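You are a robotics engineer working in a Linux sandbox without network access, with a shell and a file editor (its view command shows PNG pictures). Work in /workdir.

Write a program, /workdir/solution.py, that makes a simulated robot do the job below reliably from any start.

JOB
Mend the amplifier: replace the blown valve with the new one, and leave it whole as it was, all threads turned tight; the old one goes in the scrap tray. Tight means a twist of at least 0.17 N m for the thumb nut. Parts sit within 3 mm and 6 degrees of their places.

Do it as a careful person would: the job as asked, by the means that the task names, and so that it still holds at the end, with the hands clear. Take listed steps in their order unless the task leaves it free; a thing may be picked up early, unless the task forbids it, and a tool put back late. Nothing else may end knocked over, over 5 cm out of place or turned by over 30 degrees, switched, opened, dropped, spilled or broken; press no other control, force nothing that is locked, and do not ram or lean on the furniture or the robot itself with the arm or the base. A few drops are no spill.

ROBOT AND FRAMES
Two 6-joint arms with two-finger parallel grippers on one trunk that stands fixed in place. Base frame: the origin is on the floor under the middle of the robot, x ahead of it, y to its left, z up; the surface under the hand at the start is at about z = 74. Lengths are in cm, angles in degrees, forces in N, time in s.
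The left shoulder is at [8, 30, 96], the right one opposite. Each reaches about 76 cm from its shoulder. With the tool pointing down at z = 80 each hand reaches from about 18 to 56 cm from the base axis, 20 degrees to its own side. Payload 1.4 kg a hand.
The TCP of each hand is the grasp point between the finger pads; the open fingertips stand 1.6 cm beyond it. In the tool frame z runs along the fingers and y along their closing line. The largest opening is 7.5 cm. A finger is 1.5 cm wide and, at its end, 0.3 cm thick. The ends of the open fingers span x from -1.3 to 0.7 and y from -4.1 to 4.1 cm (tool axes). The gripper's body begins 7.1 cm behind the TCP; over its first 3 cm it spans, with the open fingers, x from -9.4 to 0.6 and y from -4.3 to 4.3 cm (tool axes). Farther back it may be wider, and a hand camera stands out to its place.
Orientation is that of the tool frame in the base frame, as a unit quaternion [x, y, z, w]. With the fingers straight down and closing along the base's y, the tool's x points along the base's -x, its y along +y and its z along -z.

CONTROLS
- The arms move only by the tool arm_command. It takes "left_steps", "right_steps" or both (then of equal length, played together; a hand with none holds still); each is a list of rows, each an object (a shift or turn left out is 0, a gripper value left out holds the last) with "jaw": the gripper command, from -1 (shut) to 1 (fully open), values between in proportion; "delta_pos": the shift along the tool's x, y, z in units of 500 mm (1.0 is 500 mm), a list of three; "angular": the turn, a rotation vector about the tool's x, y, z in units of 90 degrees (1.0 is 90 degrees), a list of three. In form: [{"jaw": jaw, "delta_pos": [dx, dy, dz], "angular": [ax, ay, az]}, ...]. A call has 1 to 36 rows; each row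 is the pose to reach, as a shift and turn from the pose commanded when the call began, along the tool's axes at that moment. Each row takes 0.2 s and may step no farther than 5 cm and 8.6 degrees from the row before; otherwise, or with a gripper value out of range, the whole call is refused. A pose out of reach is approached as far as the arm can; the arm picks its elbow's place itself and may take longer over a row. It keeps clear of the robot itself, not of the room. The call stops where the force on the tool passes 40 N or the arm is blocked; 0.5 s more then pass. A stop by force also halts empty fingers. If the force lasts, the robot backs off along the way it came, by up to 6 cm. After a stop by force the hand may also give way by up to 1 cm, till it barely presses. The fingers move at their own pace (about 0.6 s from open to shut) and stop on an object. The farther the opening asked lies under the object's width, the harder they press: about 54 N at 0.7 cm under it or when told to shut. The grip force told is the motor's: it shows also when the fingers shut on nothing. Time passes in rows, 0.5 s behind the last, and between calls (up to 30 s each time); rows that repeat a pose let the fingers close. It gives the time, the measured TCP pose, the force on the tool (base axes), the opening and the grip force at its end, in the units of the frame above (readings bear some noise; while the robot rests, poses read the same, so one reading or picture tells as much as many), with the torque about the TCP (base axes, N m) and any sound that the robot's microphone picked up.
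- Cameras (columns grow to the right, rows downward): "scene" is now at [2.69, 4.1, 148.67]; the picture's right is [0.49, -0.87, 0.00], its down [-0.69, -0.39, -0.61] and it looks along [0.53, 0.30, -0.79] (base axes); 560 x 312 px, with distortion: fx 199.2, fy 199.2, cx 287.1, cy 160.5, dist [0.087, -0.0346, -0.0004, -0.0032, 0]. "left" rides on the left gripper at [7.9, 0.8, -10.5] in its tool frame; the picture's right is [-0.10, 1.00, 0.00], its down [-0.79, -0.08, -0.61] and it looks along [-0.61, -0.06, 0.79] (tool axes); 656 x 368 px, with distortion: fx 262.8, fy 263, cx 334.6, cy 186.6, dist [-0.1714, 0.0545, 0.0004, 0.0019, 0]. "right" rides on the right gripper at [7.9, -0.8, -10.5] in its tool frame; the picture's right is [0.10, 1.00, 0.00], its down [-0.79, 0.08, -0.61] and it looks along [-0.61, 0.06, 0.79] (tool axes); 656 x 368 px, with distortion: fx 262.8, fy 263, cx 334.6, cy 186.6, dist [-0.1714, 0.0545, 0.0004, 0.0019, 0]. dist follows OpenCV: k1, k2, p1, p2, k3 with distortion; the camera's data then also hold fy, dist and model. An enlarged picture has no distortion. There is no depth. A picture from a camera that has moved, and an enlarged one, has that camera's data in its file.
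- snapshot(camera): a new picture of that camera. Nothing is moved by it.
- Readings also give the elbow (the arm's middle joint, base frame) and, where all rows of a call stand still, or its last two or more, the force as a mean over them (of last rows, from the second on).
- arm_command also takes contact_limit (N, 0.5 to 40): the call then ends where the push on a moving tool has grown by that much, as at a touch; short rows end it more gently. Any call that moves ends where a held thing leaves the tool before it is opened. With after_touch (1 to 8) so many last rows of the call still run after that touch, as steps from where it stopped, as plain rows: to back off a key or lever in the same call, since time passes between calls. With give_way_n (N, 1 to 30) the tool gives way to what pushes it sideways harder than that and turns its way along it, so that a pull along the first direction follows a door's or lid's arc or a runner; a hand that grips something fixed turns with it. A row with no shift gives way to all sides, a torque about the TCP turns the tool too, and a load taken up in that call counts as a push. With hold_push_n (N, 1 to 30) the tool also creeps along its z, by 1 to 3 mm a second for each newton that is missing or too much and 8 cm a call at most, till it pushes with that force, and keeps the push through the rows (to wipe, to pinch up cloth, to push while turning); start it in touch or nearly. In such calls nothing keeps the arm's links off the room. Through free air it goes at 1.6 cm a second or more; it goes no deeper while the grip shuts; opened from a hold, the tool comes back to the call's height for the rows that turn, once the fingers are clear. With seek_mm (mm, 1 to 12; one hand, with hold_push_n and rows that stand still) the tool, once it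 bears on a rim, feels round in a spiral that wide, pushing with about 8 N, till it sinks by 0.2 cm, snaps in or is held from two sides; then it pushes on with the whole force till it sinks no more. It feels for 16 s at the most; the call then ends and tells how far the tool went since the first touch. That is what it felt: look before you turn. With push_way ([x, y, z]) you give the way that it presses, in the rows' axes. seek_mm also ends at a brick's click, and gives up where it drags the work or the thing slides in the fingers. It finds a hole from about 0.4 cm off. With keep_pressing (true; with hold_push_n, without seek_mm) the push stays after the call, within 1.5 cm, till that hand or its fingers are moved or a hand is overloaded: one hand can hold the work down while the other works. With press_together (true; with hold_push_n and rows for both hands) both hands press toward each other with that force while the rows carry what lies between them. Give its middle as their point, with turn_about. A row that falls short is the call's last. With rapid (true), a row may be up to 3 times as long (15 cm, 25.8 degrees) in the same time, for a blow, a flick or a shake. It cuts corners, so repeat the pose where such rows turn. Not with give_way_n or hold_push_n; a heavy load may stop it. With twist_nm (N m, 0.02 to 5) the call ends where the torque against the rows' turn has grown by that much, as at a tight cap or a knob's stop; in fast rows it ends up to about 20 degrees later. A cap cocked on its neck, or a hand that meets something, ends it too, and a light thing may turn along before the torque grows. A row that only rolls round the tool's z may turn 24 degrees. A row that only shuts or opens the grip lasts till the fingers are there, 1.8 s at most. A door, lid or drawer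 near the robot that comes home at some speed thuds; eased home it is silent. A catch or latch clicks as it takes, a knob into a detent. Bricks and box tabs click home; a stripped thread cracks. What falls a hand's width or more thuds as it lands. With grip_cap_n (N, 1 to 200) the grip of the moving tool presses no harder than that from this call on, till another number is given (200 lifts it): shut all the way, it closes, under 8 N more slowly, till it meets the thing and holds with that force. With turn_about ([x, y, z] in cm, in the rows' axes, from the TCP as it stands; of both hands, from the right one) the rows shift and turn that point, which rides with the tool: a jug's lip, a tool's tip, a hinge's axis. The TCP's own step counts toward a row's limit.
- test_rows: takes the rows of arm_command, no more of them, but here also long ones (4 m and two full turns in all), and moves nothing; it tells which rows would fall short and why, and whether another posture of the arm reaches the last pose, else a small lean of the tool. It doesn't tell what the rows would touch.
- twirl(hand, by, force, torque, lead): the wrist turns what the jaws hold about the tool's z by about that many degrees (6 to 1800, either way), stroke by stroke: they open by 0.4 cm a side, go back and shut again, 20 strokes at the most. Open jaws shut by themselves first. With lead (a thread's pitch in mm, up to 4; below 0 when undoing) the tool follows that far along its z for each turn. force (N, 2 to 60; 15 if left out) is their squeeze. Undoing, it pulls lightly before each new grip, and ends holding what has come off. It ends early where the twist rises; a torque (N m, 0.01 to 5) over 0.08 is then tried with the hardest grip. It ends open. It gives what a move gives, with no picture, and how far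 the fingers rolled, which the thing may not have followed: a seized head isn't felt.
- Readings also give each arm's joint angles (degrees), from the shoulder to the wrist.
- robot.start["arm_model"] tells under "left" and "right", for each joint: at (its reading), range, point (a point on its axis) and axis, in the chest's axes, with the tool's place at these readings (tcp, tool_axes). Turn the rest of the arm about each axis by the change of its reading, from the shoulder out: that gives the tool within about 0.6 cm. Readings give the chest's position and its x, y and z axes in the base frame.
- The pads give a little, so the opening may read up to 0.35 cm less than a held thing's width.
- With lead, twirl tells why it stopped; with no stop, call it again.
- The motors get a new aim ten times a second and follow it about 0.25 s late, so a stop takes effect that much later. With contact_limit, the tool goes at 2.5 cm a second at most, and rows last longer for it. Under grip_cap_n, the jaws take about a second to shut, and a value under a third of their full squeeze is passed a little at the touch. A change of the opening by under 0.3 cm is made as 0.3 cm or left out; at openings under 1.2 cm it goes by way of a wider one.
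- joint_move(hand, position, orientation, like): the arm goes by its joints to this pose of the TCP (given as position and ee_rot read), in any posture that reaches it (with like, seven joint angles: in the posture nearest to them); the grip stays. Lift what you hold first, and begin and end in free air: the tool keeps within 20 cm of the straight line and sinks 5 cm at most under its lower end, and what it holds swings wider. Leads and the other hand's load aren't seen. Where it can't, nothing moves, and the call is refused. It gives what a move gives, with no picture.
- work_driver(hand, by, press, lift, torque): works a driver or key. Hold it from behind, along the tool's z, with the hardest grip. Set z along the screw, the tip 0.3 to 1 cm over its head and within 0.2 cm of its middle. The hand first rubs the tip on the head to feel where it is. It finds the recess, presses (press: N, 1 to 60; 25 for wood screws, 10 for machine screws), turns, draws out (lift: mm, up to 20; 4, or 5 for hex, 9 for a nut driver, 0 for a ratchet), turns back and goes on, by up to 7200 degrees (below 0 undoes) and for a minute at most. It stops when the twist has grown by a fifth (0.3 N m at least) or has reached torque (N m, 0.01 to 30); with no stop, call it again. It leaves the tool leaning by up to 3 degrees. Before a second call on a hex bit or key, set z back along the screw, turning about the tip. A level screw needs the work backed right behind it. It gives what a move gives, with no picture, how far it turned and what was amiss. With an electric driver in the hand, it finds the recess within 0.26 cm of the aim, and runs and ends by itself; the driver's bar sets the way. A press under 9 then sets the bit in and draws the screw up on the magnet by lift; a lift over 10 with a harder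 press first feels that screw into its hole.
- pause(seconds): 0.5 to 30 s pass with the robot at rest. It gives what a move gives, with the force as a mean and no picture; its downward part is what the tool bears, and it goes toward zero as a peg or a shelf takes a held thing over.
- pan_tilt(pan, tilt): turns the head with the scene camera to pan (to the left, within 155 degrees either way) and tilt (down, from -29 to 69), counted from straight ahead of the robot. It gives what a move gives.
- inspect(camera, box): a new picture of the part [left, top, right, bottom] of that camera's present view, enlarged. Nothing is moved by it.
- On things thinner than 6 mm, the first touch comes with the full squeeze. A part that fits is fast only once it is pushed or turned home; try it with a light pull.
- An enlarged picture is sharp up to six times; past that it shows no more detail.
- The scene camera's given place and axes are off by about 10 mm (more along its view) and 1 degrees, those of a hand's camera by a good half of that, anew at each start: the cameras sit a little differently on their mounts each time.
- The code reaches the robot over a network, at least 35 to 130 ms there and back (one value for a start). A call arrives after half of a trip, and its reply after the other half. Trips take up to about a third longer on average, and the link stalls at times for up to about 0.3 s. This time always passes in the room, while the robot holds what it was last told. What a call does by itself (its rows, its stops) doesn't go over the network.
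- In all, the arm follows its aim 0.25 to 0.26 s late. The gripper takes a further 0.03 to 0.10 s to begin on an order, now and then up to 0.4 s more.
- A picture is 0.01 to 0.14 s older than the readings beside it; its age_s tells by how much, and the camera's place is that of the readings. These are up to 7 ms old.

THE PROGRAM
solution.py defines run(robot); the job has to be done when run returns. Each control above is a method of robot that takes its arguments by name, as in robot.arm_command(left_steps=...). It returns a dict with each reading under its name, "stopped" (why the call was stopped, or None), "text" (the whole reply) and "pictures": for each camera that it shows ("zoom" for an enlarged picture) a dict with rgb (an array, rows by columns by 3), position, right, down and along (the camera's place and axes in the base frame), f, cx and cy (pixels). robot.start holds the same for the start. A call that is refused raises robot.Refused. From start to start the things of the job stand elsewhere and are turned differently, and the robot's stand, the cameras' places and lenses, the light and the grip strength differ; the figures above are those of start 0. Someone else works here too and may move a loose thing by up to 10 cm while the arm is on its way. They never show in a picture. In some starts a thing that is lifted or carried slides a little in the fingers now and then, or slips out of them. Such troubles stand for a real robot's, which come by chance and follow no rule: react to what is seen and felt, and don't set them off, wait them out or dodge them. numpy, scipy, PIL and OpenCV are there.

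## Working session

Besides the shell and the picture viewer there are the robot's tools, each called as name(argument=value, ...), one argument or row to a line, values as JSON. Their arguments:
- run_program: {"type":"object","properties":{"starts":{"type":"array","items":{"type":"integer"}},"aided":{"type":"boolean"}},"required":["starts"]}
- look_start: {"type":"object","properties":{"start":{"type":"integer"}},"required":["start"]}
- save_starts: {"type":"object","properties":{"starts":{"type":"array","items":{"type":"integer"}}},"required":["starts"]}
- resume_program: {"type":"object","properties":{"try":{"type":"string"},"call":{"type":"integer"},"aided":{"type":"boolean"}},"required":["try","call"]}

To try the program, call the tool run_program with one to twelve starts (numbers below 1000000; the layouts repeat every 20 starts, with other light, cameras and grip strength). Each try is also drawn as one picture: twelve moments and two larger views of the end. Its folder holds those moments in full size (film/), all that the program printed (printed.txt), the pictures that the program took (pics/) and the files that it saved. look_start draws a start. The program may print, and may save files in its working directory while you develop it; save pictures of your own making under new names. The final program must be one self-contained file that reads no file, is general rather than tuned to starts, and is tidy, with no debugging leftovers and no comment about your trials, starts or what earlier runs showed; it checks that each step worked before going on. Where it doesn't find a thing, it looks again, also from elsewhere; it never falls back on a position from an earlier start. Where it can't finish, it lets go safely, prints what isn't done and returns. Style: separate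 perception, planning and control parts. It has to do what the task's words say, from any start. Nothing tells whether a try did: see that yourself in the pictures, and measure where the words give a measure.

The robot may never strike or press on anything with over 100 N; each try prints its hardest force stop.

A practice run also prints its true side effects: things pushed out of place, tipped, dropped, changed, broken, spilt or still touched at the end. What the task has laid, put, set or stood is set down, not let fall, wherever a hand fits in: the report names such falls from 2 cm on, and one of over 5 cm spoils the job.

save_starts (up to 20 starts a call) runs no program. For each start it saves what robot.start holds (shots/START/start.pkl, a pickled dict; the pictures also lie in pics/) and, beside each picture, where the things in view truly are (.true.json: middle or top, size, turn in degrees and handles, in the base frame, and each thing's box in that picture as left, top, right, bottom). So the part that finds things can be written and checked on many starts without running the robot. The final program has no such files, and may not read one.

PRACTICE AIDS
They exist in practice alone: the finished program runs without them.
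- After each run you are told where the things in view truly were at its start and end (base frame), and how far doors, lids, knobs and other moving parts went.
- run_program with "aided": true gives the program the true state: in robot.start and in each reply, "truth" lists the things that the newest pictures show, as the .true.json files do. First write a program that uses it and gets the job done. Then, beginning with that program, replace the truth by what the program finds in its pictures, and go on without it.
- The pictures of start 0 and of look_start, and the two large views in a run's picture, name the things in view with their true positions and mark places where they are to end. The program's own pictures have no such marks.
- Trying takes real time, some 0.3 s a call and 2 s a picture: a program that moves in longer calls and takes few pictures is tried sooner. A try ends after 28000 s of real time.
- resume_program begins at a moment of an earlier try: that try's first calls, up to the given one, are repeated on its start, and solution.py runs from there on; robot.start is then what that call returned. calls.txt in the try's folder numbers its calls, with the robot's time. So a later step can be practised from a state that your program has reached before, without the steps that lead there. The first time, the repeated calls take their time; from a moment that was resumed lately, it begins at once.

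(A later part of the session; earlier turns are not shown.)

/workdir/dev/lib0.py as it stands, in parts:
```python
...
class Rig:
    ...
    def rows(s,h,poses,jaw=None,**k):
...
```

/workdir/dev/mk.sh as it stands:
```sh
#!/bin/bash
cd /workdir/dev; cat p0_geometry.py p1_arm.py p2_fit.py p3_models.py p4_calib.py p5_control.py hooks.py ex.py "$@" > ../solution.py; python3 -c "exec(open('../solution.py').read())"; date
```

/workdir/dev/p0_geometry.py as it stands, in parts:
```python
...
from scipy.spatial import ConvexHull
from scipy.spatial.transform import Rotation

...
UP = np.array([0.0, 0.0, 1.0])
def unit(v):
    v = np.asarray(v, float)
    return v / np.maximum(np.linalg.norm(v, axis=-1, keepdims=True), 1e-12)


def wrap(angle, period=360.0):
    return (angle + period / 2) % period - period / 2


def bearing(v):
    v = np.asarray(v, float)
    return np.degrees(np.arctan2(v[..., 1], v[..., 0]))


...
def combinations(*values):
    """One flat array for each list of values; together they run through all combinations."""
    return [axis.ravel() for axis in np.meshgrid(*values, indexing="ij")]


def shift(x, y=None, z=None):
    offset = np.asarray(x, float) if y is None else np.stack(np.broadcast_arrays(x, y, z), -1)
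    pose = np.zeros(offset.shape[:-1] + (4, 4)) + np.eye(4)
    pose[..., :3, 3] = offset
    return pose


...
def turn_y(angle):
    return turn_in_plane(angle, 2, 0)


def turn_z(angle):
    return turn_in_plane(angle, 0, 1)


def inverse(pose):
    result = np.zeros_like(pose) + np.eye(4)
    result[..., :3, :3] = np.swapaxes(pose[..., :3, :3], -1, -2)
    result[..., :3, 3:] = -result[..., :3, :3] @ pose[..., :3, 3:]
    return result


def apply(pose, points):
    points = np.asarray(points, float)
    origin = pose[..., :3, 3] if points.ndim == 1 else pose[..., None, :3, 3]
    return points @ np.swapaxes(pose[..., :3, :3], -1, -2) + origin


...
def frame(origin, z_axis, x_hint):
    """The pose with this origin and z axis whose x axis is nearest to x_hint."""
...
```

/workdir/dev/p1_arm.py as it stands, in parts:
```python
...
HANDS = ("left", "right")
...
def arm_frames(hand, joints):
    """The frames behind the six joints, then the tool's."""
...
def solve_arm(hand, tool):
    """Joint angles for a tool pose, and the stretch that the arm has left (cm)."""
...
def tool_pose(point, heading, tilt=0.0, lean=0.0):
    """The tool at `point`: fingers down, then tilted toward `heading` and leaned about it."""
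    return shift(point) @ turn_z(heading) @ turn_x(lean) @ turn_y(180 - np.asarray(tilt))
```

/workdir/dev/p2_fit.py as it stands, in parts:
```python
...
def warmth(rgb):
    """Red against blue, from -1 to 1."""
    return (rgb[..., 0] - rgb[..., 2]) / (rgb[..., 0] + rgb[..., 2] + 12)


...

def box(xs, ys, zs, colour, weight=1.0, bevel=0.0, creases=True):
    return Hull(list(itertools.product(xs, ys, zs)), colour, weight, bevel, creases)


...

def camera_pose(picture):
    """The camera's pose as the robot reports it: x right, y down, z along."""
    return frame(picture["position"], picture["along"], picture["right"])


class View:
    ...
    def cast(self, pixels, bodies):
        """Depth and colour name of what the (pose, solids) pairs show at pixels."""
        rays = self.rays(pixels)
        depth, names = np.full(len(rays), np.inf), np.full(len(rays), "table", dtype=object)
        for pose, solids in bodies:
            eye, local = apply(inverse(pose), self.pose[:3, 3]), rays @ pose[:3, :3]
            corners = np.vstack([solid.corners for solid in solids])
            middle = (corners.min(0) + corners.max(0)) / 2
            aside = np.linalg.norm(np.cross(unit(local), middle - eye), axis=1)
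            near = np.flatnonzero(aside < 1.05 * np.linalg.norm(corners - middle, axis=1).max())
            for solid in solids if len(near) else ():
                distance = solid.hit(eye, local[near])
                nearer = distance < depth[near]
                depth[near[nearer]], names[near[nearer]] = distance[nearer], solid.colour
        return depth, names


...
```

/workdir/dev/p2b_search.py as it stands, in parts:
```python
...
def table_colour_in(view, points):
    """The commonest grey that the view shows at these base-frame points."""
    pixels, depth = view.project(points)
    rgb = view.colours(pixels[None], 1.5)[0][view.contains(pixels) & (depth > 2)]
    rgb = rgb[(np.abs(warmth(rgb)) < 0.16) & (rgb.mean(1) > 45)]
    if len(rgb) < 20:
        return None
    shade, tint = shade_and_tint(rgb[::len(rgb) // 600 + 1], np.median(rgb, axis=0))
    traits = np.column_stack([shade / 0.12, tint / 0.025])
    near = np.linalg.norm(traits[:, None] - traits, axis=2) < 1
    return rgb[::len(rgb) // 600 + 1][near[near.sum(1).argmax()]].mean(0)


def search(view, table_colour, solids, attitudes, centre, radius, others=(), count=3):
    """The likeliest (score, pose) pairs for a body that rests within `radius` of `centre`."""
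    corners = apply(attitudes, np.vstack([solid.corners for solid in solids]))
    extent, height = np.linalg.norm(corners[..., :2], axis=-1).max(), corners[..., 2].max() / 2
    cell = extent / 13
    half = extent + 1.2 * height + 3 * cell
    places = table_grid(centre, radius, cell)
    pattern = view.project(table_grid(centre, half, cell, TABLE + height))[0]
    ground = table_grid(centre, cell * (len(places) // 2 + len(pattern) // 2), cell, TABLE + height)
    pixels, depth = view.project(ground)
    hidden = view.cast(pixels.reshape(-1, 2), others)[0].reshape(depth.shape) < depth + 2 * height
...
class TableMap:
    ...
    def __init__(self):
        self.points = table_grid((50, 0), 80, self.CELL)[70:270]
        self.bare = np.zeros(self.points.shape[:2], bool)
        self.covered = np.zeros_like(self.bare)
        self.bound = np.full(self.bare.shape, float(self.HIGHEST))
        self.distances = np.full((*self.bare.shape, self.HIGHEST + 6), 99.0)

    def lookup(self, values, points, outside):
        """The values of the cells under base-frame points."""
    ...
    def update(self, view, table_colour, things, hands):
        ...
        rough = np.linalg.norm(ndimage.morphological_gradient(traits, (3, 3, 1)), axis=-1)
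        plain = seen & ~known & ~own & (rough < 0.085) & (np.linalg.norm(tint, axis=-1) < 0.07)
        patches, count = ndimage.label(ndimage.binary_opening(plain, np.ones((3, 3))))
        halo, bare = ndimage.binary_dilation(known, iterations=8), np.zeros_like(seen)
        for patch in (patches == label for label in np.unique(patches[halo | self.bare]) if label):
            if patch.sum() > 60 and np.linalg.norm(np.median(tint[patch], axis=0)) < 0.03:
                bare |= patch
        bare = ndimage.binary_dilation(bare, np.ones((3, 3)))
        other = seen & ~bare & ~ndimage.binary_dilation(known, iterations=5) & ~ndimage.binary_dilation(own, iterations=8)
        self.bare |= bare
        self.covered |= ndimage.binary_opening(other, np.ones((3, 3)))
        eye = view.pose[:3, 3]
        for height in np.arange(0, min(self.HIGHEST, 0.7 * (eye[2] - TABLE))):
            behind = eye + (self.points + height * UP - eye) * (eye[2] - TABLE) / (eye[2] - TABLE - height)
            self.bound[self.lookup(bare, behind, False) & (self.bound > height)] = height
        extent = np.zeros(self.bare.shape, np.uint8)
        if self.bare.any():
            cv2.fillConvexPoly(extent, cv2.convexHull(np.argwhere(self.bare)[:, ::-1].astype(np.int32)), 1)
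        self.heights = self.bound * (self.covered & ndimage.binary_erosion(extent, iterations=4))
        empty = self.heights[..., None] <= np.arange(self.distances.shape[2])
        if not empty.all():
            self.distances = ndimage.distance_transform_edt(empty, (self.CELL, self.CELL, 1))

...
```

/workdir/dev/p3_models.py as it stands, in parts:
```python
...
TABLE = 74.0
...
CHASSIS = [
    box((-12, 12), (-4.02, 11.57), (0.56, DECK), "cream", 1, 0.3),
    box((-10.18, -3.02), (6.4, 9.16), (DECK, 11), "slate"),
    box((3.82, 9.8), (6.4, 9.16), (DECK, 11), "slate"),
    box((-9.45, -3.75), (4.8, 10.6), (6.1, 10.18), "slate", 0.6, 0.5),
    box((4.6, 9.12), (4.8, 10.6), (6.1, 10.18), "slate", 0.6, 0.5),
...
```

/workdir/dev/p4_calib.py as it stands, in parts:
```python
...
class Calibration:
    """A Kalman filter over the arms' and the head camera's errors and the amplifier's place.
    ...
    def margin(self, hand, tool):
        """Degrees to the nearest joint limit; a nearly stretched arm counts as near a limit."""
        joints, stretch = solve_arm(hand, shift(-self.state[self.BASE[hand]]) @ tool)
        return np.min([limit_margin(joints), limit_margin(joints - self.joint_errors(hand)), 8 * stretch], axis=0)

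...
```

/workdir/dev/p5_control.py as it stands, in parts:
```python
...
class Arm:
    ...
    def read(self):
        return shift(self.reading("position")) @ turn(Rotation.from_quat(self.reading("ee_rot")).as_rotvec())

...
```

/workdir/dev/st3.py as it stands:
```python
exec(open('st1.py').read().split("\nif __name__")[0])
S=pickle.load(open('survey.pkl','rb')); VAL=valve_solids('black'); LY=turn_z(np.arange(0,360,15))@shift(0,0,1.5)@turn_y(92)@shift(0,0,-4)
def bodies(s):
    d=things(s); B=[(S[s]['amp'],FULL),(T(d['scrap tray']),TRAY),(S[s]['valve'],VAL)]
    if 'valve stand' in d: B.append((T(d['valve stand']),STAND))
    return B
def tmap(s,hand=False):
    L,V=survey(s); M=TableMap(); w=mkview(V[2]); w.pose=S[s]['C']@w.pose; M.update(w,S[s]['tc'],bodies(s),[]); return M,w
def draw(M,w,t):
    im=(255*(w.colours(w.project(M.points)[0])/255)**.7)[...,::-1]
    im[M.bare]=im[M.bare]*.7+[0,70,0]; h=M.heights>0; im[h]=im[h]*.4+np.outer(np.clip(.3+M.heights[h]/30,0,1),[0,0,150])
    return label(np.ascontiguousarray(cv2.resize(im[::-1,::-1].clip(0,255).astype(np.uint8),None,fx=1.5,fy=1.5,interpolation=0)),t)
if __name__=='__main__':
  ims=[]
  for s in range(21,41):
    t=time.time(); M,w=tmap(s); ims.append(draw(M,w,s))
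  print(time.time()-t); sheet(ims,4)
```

View /workdir/pics/a.png

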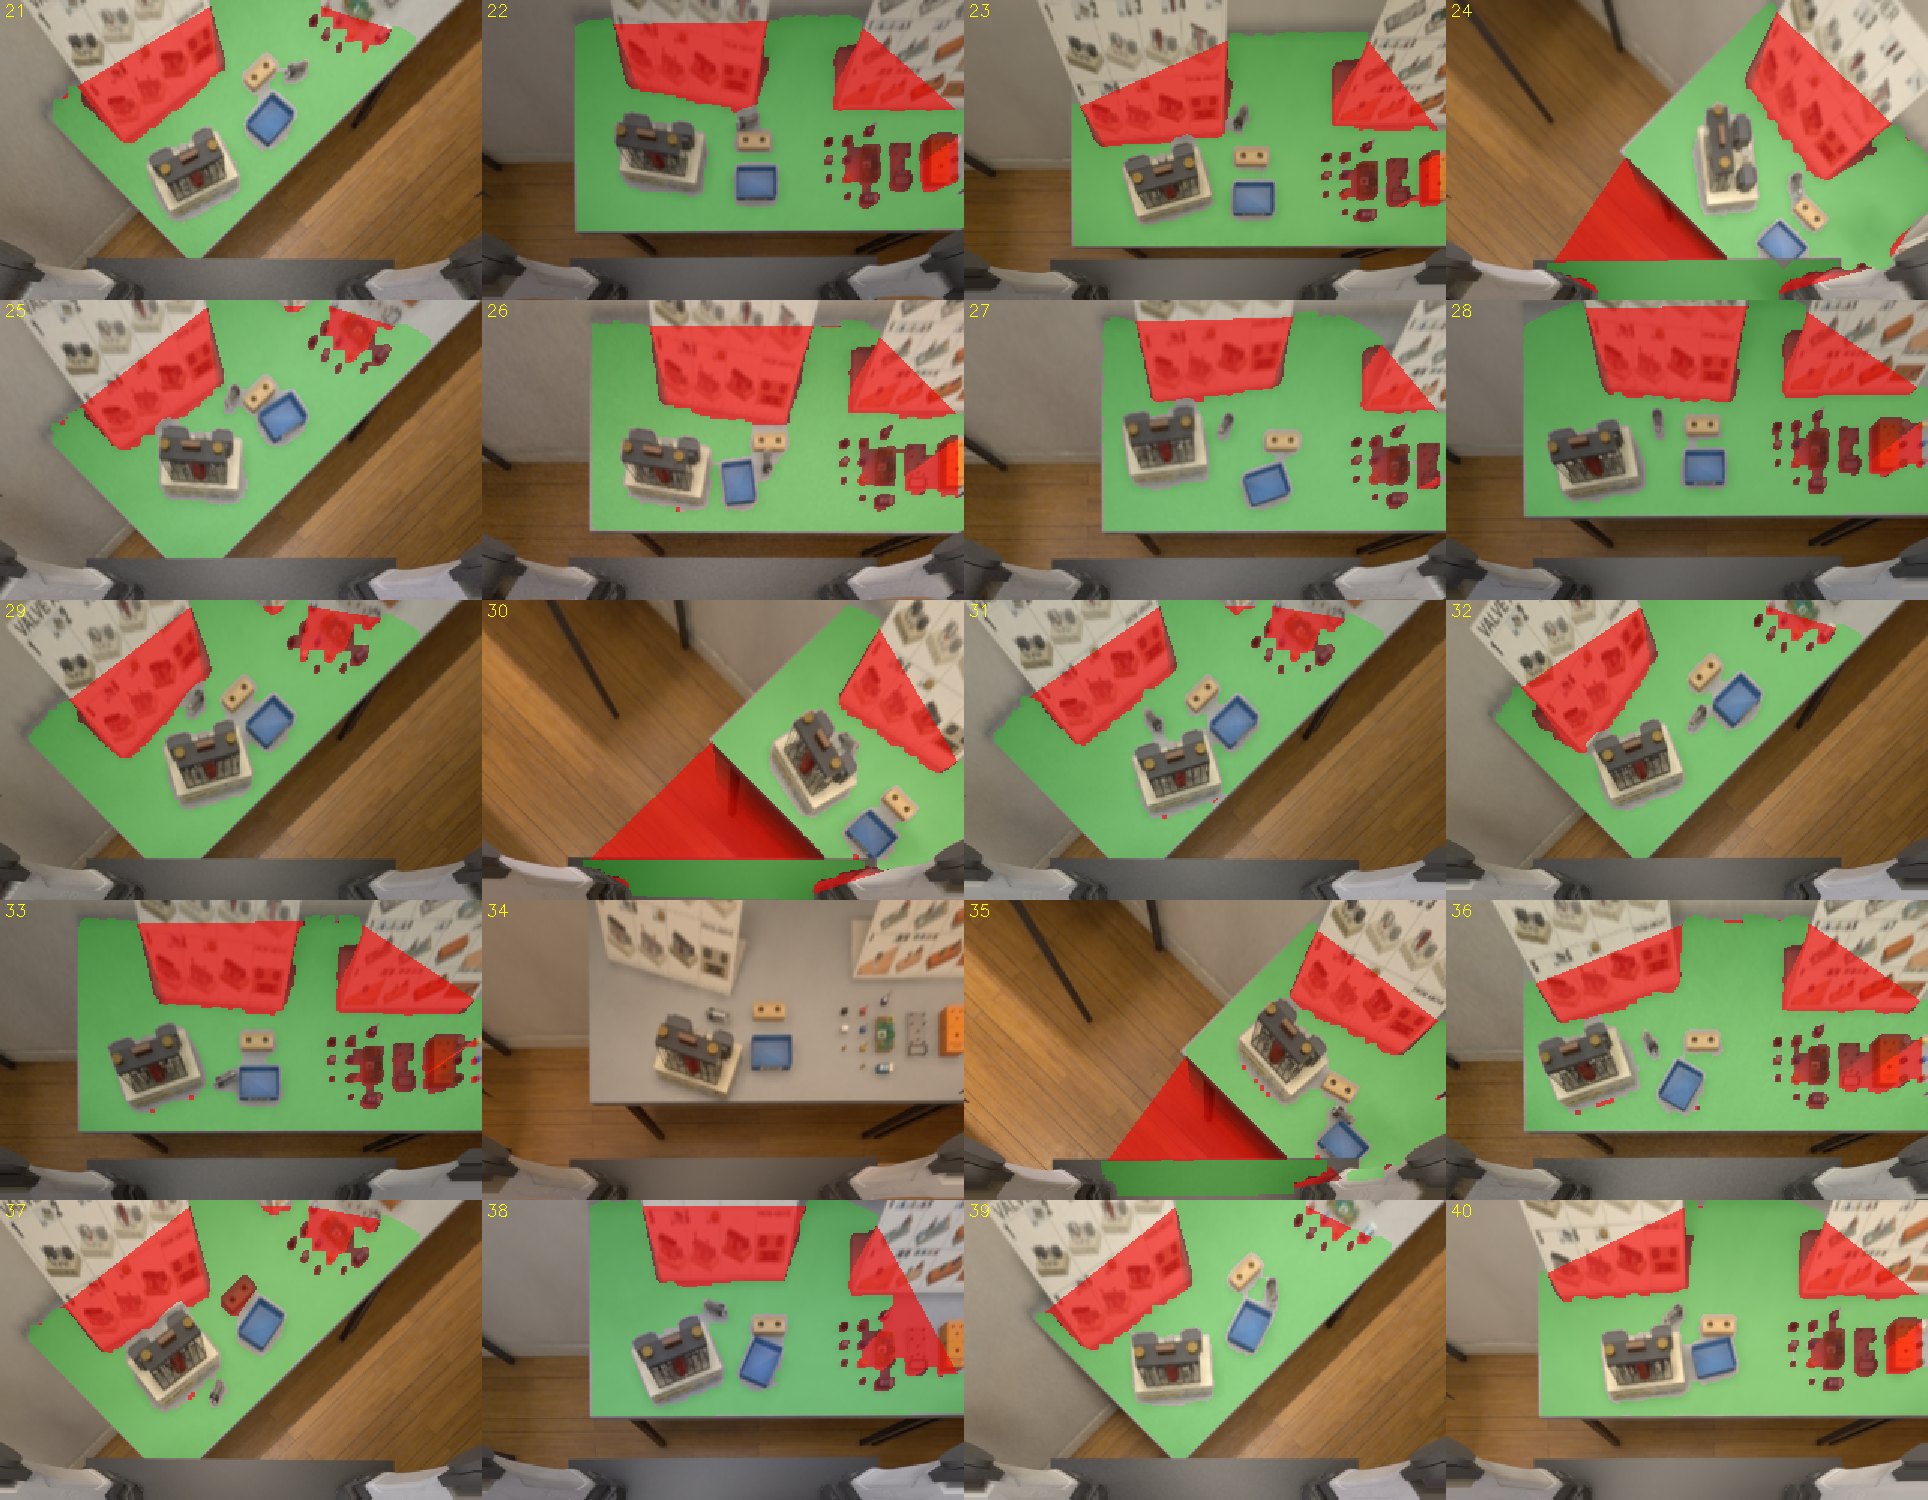

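```bash
cd /workdir/dev; python3 - <<'EOF'
s=open('p2b_search.py').read()
s=s.replace("(np.abs(warmth(rgb)) < 0.16)","(np.abs(warmth(rgb)) < 0.3)")
s=s.replace("        self.covered = np.zeros_like(self.bare)\n","        self.tops = np.zeros(self.bare.shape)\n")
a=s.index("        other = seen & ~bare"); b=s.index("        extent = np.zeros")
s=s[:a]+'''        explained = bare | ndimage.binary_dilation(known, iterations=5) | ndimage.binary_dilation(own, iterations=6)
        standing = ndimage.binary_opening(seen & ~explained, np.ones((3, 3)))
        self.bare |= bare
        eye = view.pose[:3, 3]
        for height in np.arange(0, min(self.HIGHEST, 0.7 * (eye[2] - TABLE))):
            behind = eye + (self.points + height * UP - eye) * (eye[2] - TABLE) / (eye[2] - TABLE - height)
            self.bound[self.lookup(bare, behind, False) & (self.bound > height)] = height
            standing &= ~self.lookup(explained, behind, False)
            self.tops[standing & (self.tops <= height)] = height + 1
'''+s[b:]
s=s.replace("self.heights = self.bound * (self.covered & ndimage.binary_erosion(extent, iterations=4))","self.heights = np.minimum(self.bound, self.tops) * ndimage.binary_erosion(extent, iterations=4)")
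open('p2b_search.py','w').write(s)
s=open('p2_fit.py').read()
s=s.replace('''def box(xs, ys''','''class Balls:
    """Balls that together cover something. They hide things but have no edges."""

    colour, weight = "black", 0

    def __init__(self, centres, radii):
        self.corners, self.radii = centres, radii

    def hit(self, eye, rays):
        along = unit(rays) @ (self.corners - eye).T
        through = (((self.corners - eye) ** 2).sum(1) - along ** 2 < self.radii ** 2) & (along > 0)
        return np.where(through, along - self.radii, np.inf).min(1) / np.linalg.norm(rays, axis=1)

    def distance(self, points):
        return (cdist(points, self.corners) - self.radii).min(1)


def box(xs, ys''',1)
s=s.replace('''            corners = np.vstack([solid.corners for solid in solids])
            middle = (corners.min(0) + corners.max(0)) / 2
            aside = np.linalg.norm(np.cross(unit(local), middle - eye), axis=1)
            near = np.flatnonzero(aside < 1.05 * np.linalg.norm(corners - middle, axis=1).max())
''','''            middle, radius = bounding_ball(solids)
            near = np.flatnonzero(np.linalg.norm(np.cross(unit(local), middle - eye), axis=1) < radius)
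''')
s=s.replace('''def camera_pose(''','''def corners_of(solids):
    return np.vstack([solid.corners for solid in solids])


def bounding_ball(solids):
    corners = corners_of(solids)
    middle = (corners.min(0) + corners.max(0)) / 2
    return middle, 1.25 * np.linalg.norm(corners - middle, axis=1).max()


def camera_pose(''')
open('p2_fit.py','w').write(s)
s=open('p0_geometry.py').read()
s=s.replace("from scipy.spatial.transform","from scipy.spatial.distance import cdist\nfrom scipy.spatial.transform")
open('p0_geometry.py','w').write(s)
EOF
sed -i 's/np.vstack(\[solid.corners for solid in solids\]))$/corners_of(solids))/' p2b_search.py
cat >> p3_models.py <<'EOF'


TRUNK = [box((-10, 14), (-38, 38), (70, 92), "black", 0)]


def balls(xs, ys, zs, radius):
    """Rows of x, y, z and radius for a lattice of balls."""
    return np.column_stack(combinations(xs, ys, zs, radius))


def finger_balls(opening):
    sections = ((1.2, -0.35, 0.33), (0.5, -0.9, 0.4), (-0.3, -1.6, 0.5), (-1.3, -2.5, 0.7),
                (-2.7, -3.6, 0.95), (-4.3, -5.0, 1.25), (-6.0, -7.0, 1.8))
    return np.vstack([balls(np.linspace(back, 0.7 - 0.9 * radius, 3), side * (opening / 2 + radius - 0.2), z, radius)
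                      for z, back, radius in sections for side in (-1, 1)])


LINK_BALLS = {
    1: balls(0, 0, (8, 14, 20, 26), 4.5),
    2: balls(-6, 0, (1, 6, 11, 16, 20), 3.8),
    3: np.vstack([balls(0, 0, 0, 4.3), balls(-3, 0, 3, 3.8)]),
    4: np.vstack([balls((-4.5, -7.5), 0, 0.5, 3.8), balls(-6.5, 0, -3, 3.3)]),
    6: np.vstack([balls((-7.8, -4.4, -1), (-3, 0, 3), -8.6, 2.0), balls(-4.4, 0, (-11.5, -14.5, -17.5), 3.4),
                  balls(-8, 0, -11.5, 2.0), balls((0, 2, 4, 6), 0, -11.2, 1.0), balls(8.5, 0, -11.3, 2.2)])}


def arm_balls(hand, joints, opening, load=np.zeros((0, 4))):
    """Centres and radii of balls that cover an arm, and a load given in its tool frame."""
    frames = arm_frames(hand, joints)
    groups = [(6, finger_balls(opening)), *LINK_BALLS.items(), (6, load)]
    return (np.concatenate([apply(frames[link], rows[:, :3]) for link, rows in groups], -2),
            np.concatenate([rows[:, 3] for _, rows in groups]))
EOF
sed -i "s/M.update(w,S\[s\]\['tc'\],bodies(s),\[\])/M.update(w,table_colour_in(w,table_grid((50,0),26,1).reshape(-1,3)),bodies(s),[(np.eye(4),TRUNK)])/" st3.py
cat > st4.py <<'EOF'
exec(open('st3.py').read().split("\nif __name__")[0]); exec(open('p4_calib.py').read())
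cal=Calibration()
def clearance(hand,tools,opening,B,M):
    c,r=arm_balls(hand,solve_arm(hand,tools)[0],opening); P=c.reshape(-1,3)
    d=np.minimum(M.distance(P)+.3,P[:,2]-TABLE+np.tile(np.where(r<.6,.5,0),len(c)))
    for pose,solids in B:
        mid,rad=bounding_ball(solids); L=apply(inverse(pose),P); near=np.flatnonzero(np.linalg.norm(L-mid,axis=1)<rad+7)
        for s in solids: d[near]=np.minimum(d[near],s.distance(L[near]))
    return (d.reshape(len(c),-1)-r).min(1)
for s in range(21,41):
    M,w=tmap(s); B=bodies(s); B[0]=(B[0][0],CHASSIS); P=B.pop(2)[0]; P=shift(*apply(P,(0,0,4))[:2],75.5)@turn_z(bearing(P[:3,2]))@turn_y(92)@shift(0,0,-4)
    z,al,sp=combinations((2.1,3.5,4.3,5.1,5.9),np.arange(-170,171,10),np.arange(-35,36,5)); sp=sp+np.where(al>0,0,180)
    G_=tool_pose(np.outer(z,UP),sp,al)@shift(.1,0,-.9); out=''
    for h in HANDS:
        t=time.time(); W=P@G_; m=cal.margin(h,W); k=np.flatnonzero(m>2)
        if not len(k): out+=' | %s none (%.0f)'%(h,m.max()); continue
        cl=np.min([clearance(h,W[k]@shift(0,0,-d),4.2,B,M) for d in (0,3)],0); sc=np.minimum(cl,.8)*10+np.minimum(m[k],20)*.2-np.abs(wrap(sp[k],180))*.05; j=sc.argmax(); i=k[j]
        out+=' | %s n %d ok %d: s %.1f al %d spin %d m %.0f cl %.2f'%(h,len(k),(cl>.3).sum(),z[i],al[i],wrap(sp[i],180),m[i],cl[j])
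    print(s,out)
EOF
python3 st3.py; python3 st4.py
```

```text
0.4256589412689209
21  | left none (-93) | right none (-48)
22  | left n 192 ok 0: s 5.1 al 130 spin 35 m 9 cl -0.56 | right n 272 ok 25: s 5.1 al 90 spin 25 m 20 cl 0.41
23  | left n 186 ok 0: s 2.1 al 150 spin 0 m 19 cl -1.50 | right n 356 ok 35: s 4.3 al 120 spin 15 m 18 cl 0.60
24  | left none (-40) | right n 672 ok 135: s 2.1 al -50 spin 0 m 37 cl 0.88
25  | left n 336 ok 0: s 4.3 al -40 spin 10 m 3 cl -2.05 | right n 7 ok 0: s 4.3 al -30 spin -35 m 3 cl -2.48
26  | left n 322 ok 37: s 3.5 al 140 spin 0 m 18 cl 0.92 | right n 594 ok 197: s 2.1 al 100 spin 0 m 46 cl 1.19
27  | left n 413 ok 0: s 5.9 al -50 spin -35 m 6 cl -1.76 | right n 455 ok 23: s 5.9 al -70 spin -15 m 21 cl 0.58
28  | left n 497 ok 85: s 2.1 al -50 spin 0 m 28 cl 1.18 | right n 312 ok 3: s 5.9 al -50 spin -15 m 4 cl 0.49
29  | left n 422 ok 18: s 4.3 al -50 spin -10 m 22 cl 0.72 | right none (-61)
30  | left none (-133) | right n 1090 ok 115: s 5.9 al -80 spin 5 m 40 cl 0.80
31  | left n 415 ok 2: s 5.1 al 110 spin -15 m 9 cl 0.56 | right n 88 ok 0: s 2.1 al 160 spin 35 m 15 cl -3.33
32  | left n 395 ok 0: s 3.5 al -50 spin -35 m 5 cl -1.83 | right n 330 ok 26: s 3.5 al 70 spin -20 m 9 cl 0.58
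33  | left n 634 ok 176: s 2.1 al 90 spin 0 m 30 cl 1.09 | right n 845 ok 175: s 2.1 al -50 spin 0 m 21 cl 1.01
34  | left n 160 ok 0: s 5.9 al 120 spin 25 m 2 cl 0.21 | right n 228 ok 6: s 5.9 al -50 spin 20 m 17 cl 0.32
35  | left none (-50) | right n 1835 ok 55: s 2.1 al -100 spin 0 m 49 cl 1.05
36  | left n 547 ok 144: s 2.1 al 110 spin 0 m 27 cl 1.30 | right n 324 ok 26: s 2.1 al 140 spin 0 m 43 cl 0.74
37  | left n 637 ok 259: s 2.1 al 90 spin 0 m 40 cl 1.02 | right n 1092 ok 425: s 2.1 al -130 spin 0 m 27 cl 0.96
38  | left n 26 ok 0: s 2.1 al -80 spin -35 m 5 cl -0.17 | right n 145 ok 1: s 2.1 al 130 spin -25 m 6 cl 0.30
39  | left none (-75) | right n 403 ok 16: s 5.9 al -50 spin 0 m 13 cl 1.04
40  | left n 426 ok 0: s 2.1 al -50 spin -10 m 9 cl -0.59 | right none (2)
```

```bash
cd /workdir/dev; ls -la; wc -l p*.py hooks.py ex.py; cat mk.sh mkr.sh ld.py
```

```text
total 280
drwxr-xr-x 3 agent agent  4096 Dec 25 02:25 .
drwxr-xr-x 7 agent agent  4096 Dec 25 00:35 ..
-rw-r--r-- 1 agent agent  5614 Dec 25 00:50 D1.pkl
-rw-r--r-- 1 agent agent   519 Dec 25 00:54 DF.pkl
-rw-r--r-- 1 agent agent 11441 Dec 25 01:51 _state.py
-rw-r--r-- 1 agent agent  3199 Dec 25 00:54 bundle.py
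-rw-r--r-- 1 agent agent  1582 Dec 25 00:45 dbg.py
-rw-r--r-- 1 agent agent  1238 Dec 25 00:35 e1.py
-rw-r--r-- 1 agent agent  1270 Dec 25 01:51 e10.py
-rw-r--r-- 1 agent agent  1143 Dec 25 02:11 e11.py
-rw-r--r-- 1 agent agent  1369 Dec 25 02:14 e12.py
-rw-r--r-- 1 agent agent  1356 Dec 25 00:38 e2.py
-rw-r--r-- 1 agent agent   933 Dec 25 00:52 e3.py
-rw-r--r-- 1 agent agent  1025 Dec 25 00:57 e4.py
-rw-r--r-- 1 agent agent  1296 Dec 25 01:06 e5.py
-rw-r--r-- 1 agent agent  1315 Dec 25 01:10 e6.py
-rw-r--r-- 1 agent agent  3099 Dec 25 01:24 e7.py
-rw-r--r-- 1 agent agent  1746 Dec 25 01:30 e8.py
-rw-r--r-- 1 agent agent  3591 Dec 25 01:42 e9.py
-rw-r--r-- 1 agent agent  5859 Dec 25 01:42 ex.py
-rw-r--r-- 1 agent agent  1135 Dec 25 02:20 f1.py
-rw-r--r-- 1 agent agent  2482 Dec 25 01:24 hooks.py
-rw-r--r-- 1 agent agent   580 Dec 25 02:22 ld.py
-rw-r--r-- 1 agent agent  3394 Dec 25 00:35 lib0.py
-rw-r--r-- 1 agent agent  2113 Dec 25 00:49 m1.py
-rw-r--r-- 1 agent agent  1228 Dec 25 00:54 m2.py
-rw-r--r-- 1 agent agent  2133 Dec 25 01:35 m3.py
-rwxr-xr-x 1 agent agent   200 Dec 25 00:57 mk.sh
-rwxr-xr-x 1 agent agent   125 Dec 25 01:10 mkr.sh
drwxr-xr-x 2 agent agent  4096 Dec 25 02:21 old
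-rw-r--r-- 1 agent agent  3970 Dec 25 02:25 p0_geometry.py
-rw-r--r-- 1 agent agent  2828 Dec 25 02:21 p1_arm.py
-rw-r--r-- 1 agent agent 20001 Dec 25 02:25 p2_fit.py
-rw-r--r-- 1 agent agent  7824 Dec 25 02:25 p2b_search.py
-rw-r--r-- 1 agent agent  5642 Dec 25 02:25 p3_models.py
-rw-r--r-- 1 agent agent  5387 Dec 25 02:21 p4_calib.py
-rw-r--r-- 1 agent agent  7081 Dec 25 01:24 p5_control.py
-rw-r--r-- 1 agent agent  4282 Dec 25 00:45 poses5.pkl
-rw-r--r-- 1 agent agent  1270 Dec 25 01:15 rect.py
-rw-r--r-- 1 agent agent  1304 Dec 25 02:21 st1.py
-rw-r--r-- 1 agent agent  2239 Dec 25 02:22 st2.py
-rw-r--r-- 1 agent agent  1069 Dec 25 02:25 st3.py
-rw-r--r-- 1 agent agent  1416 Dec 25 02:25 st4.py
-rw-r--r-- 1 agent agent 10891 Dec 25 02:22 survey.pkl
-rw-r--r-- 1 agent agent   659 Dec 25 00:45 t1.py
-rw-r--r-- 1 agent agent   559 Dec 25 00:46 t2.py
-rw-r--r-- 1 agent agent   864 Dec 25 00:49 t3.py
-rw-r--r-- 1 agent agent  2128 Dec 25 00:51 t4.py
-rw-r--r-- 1 agent agent  1306 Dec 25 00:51 t5.py
-rw-r--r-- 1 agent agent  1899 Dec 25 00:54 t6.py
-rw-r--r-- 1 agent agent   783 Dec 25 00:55 t7.py
-rw-r--r-- 1 agent agent   922 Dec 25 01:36 t8.py
-rw-r--r-- 1 agent agent  1314 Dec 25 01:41 t9.py
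-rw-r--r-- 1 agent agent   484 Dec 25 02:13 v1.py
-rw-r--r-- 1 agent agent   400 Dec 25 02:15 v2.py
  137 p0_geometry.py
   60 p1_arm.py
  404 p2_fit.py
  135 p2b_search.py
  116 p3_models.py
  108 p4_calib.py
  158 p5_control.py
   44 hooks.py
   95 ex.py
 1257 total
#!/bin/bash
cd /workdir/dev; cat p0_geometry.py p1_arm.py p2_fit.py p3_models.py p4_calib.py p5_control.py hooks.py ex.py "$@" > ../solution.py; python3 -c "exec(open('../solution.py').read())"; date
#!/bin/bash
# mkr.sh statefile exp.py
cd /workdir/dev; (echo "STATE='$(cat $1)'") > _state.py; shift; ./mk.sh _state.py "$@"
import sys
for f in ('p0_geometry','p1_arm','p2_fit','p3_models','p2b_search','dbg'): exec(open('/workdir/dev/%s.py'%f).read())
def load(run):
    return pickle.load(open(sorted(glob.glob('/workdir/runs/%s*/log.pkl'%run))[-1],'rb'))
def mkview(v):
    w=View(dict(rgb=v['rgb'],f=v['f'],cx=v['centre'][0]+.5,cy=v['centre'][1]+.5,position=[0,0,0],along=[0,0,1],right=[1,0,0]),v['pose']); w.reported=v['reported']; w.camera=v['camera']; w.joints=v['joints']; w.n=v['n']; return w
def readpose(r,h): return shift(r[h+'_position'])@turn(Rotation.from_quat(r[h+'_ee_rot']).as_rotvec())
```

```bash
cd /workdir/dev; cat p0_geometry.py p1_arm.py
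```

```text
import itertools

import cv2
import numpy as np
from scipy import ndimage
from scipy.spatial import ConvexHull
from scipy.spatial.distance import cdist
from scipy.spatial.transform import Rotation

# =============================================================================
# Geometry. Lengths are in cm, angles in degrees unless a name says otherwise.
# A pose is a 4 x 4 matrix, or a stack of them; a twist is [shift, rotation vector in radians].
# =============================================================================

UP = np.array([0.0, 0.0, 1.0])


def unit(v):
    v = np.asarray(v, float)
    return v / np.maximum(np.linalg.norm(v, axis=-1, keepdims=True), 1e-12)


def wrap(angle, period=360.0):
    return (angle + period / 2) % period - period / 2


def bearing(v):
    v = np.asarray(v, float)
    return np.degrees(np.arctan2(v[..., 1], v[..., 0]))


def angle_between(a, b):
    return np.degrees(np.arccos(np.clip((unit(a) * unit(b)).sum(-1), -1, 1)))


def combinations(*values):
    """One flat array for each list of values; together they run through all combinations."""
    return [axis.ravel() for axis in np.meshgrid(*values, indexing="ij")]


def shift(x, y=None, z=None):
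    offset = np.asarray(x, float) if y is None else np.stack(np.broadcast_arrays(x, y, z), -1)
    pose = np.zeros(offset.shape[:-1] + (4, 4)) + np.eye(4)
    pose[..., :3, 3] = offset
    return pose


def turn(rotation_vector):
    pose = np.eye(4)
    pose[:3, :3] = cv2.Rodrigues(np.asarray(rotation_vector, float))[0]
    return pose


def turn_in_plane(angle, first, second):
    pose = np.zeros(np.shape(angle) + (4, 4)) + np.eye(4)
    pose[..., first, first] = pose[..., second, second] = np.cos(np.radians(angle))
    pose[..., second, first] = np.sin(np.radians(angle))
    pose[..., first, second] = -pose[..., second, first]
    return pose


def turn_x(angle):
    return turn_in_plane(angle, 1, 2)


def turn_y(angle):
    return turn_in_plane(angle, 2, 0)


def turn_z(angle):
    return turn_in_plane(angle, 0, 1)


def inverse(pose):
    result = np.zeros_like(pose) + np.eye(4)
    result[..., :3, :3] = np.swapaxes(pose[..., :3, :3], -1, -2)
    result[..., :3, 3:] = -result[..., :3, :3] @ pose[..., :3, 3:]
    return result


def apply(pose, points):
    points = np.asarray(points, float)
    origin = pose[..., :3, 3] if points.ndim == 1 else pose[..., None, :3, 3]
    return points @ np.swapaxes(pose[..., :3, :3], -1, -2) + origin


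def raised(pose, height):
    return shift(0, 0, height) @ pose


def rotation_of(pose):
    return Rotation.from_matrix(pose[:3, :3]).as_rotvec()


def to_twist(pose):
    return np.r_[pose[:3, 3], rotation_of(pose)]


def from_twist(twist):
    return shift(twist[:3]) @ turn(twist[3:])


def frame(origin, z_axis, x_hint):
    """The pose with this origin and z axis whose x axis is nearest to x_hint."""
    z = unit(z_axis)
    y = unit(np.cross(z, x_hint))
    pose = shift(origin)
    pose[:3, :3] = np.column_stack([np.cross(y, z), y, z])
    return pose


def level(pose, height=None):
    """The pose set upright, optionally at a given height."""
    x, y, z = pose[:3, 3]
    return shift(x, y, z if height is None else height) @ turn_z(bearing(pose[:3, 0]))


def gap(a, b):
    """Distance and angle between two poses."""
    twist = to_twist(inverse(a) @ b)
    return np.linalg.norm(twist[:3]), np.degrees(np.linalg.norm(twist[3:]))


def adjoint(pose):
    """Matrix that carries small twists out of the frame `pose`."""
    rotation = pose[:3, :3]
    result = np.zeros((6, 6))
    result[:3, :3] = result[3:, 3:] = rotation
    result[:3, 3:] = np.cross(pose[:3, 3], rotation.T).T
    return result


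def spread(pose, shifts, turns):
    """Base-frame covariance of random shifts along and turns about a frame's axes."""
    sigma = np.r_[np.broadcast_to(shifts, 3), np.radians(np.broadcast_to(turns, 3))]
    root = adjoint(pose) * np.maximum(sigma, 1e-5)
    return root @ root.T


# =============================================================================
# Arm kinematics. Joints: base yaw, shoulder, elbow, wrist pitch, wrist yaw, roll.
# =============================================================================

HANDS = ("left", "right")
SIDE = {"left": 1, "right": -1}
UPPER_ARM, FOREARM, WRIST_LINK, HAND_LENGTH, CRANK = 26.4, (6.0, 24.5), 7.4, 16.63, 4.4
JOINT_RANGE = np.array([[-148, 173], [-88, 118], [2, 175], [-88, 88], [-88, 88], [-118, 118]], float)


def arm_base(hand):
    return np.array([6.0, 30.0 * SIDE[hand], 96.0])


def arm_frames(hand, joints):
    """The frames behind the six joints, then the tool's."""
    yaw, shoulder, elbow, pitch, swing, roll = np.moveaxis(joints, -1, 0)
    links = (shift(arm_base(hand)) @ turn_z(yaw),
             shift(2, 0, 0) @ turn_y(shoulder),
             shift(0, 0, UPPER_ARM) @ turn_y(elbow),
             shift(-FOREARM[0], 0, FOREARM[1]) @ turn_y(pitch),
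             shift(0, 0, WRIST_LINK) @ turn_x(-swing),
             turn_z(roll),
             shift(CRANK, 0, HAND_LENGTH))
    return list(itertools.accumulate(links, np.matmul))


def joint_twists(hand, joints):
    """Base-frame twist of the hand per radian of each joint, as columns."""
    axes = ((2, 1), (1, 1), (1, 1), (1, 1), (0, -1), (2, 1))
    return np.column_stack([sign * adjoint(f)[:, 3 + axis]
                            for f, (axis, sign) in zip(arm_frames(hand, joints), axes)])


def solve_arm(hand, tool):
    """Joint angles for a tool pose, and the stretch that the arm has left (cm)."""
    wrist = apply(tool, (-CRANK, 0, -HAND_LENGTH)) - arm_base(hand)
    yaw = bearing(wrist)
    local = turn_z(-yaw) @ tool
    pitch = wrap(np.degrees(np.arctan2(local[..., 0, 2], local[..., 2, 2])) - 120) + 120
    swing = np.degrees(np.arcsin(np.clip(local[..., 1, 2], -1, 1)))
    roll = bearing((turn_x(swing) @ turn_y(-pitch) @ local)[..., :3, 0])
    out = np.hypot(wrist[..., 0], wrist[..., 1]) - 2 - WRIST_LINK * np.sin(np.radians(pitch))
    up = wrist[..., 2] - WRIST_LINK * np.cos(np.radians(pitch))
    a, b, span = UPPER_ARM, np.hypot(*FOREARM), np.hypot(out, up)
    bend = np.arccos(np.clip((span ** 2 - a * a - b * b) / (2 * a * b), -1, 1))
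    shoulder = np.degrees(np.arctan2(out, up) - np.arctan2(b * np.sin(bend), a + b * np.cos(bend)))
    elbow = np.degrees(bend + np.arctan2(*FOREARM))
    return np.stack([yaw, shoulder, elbow, pitch - shoulder - elbow, swing, roll], -1), a + b - span


def limit_margin(joints):
    return np.minimum(joints - JOINT_RANGE[:, 0], JOINT_RANGE[:, 1] - joints).min(-1)


def tool_pose(point, heading, tilt=0.0, lean=0.0):
    """The tool at `point`: fingers down, then tilted toward `heading` and leaned about it."""
    return shift(point) @ turn_z(heading) @ turn_x(lean) @ turn_y(180 - np.asarray(tilt))
```

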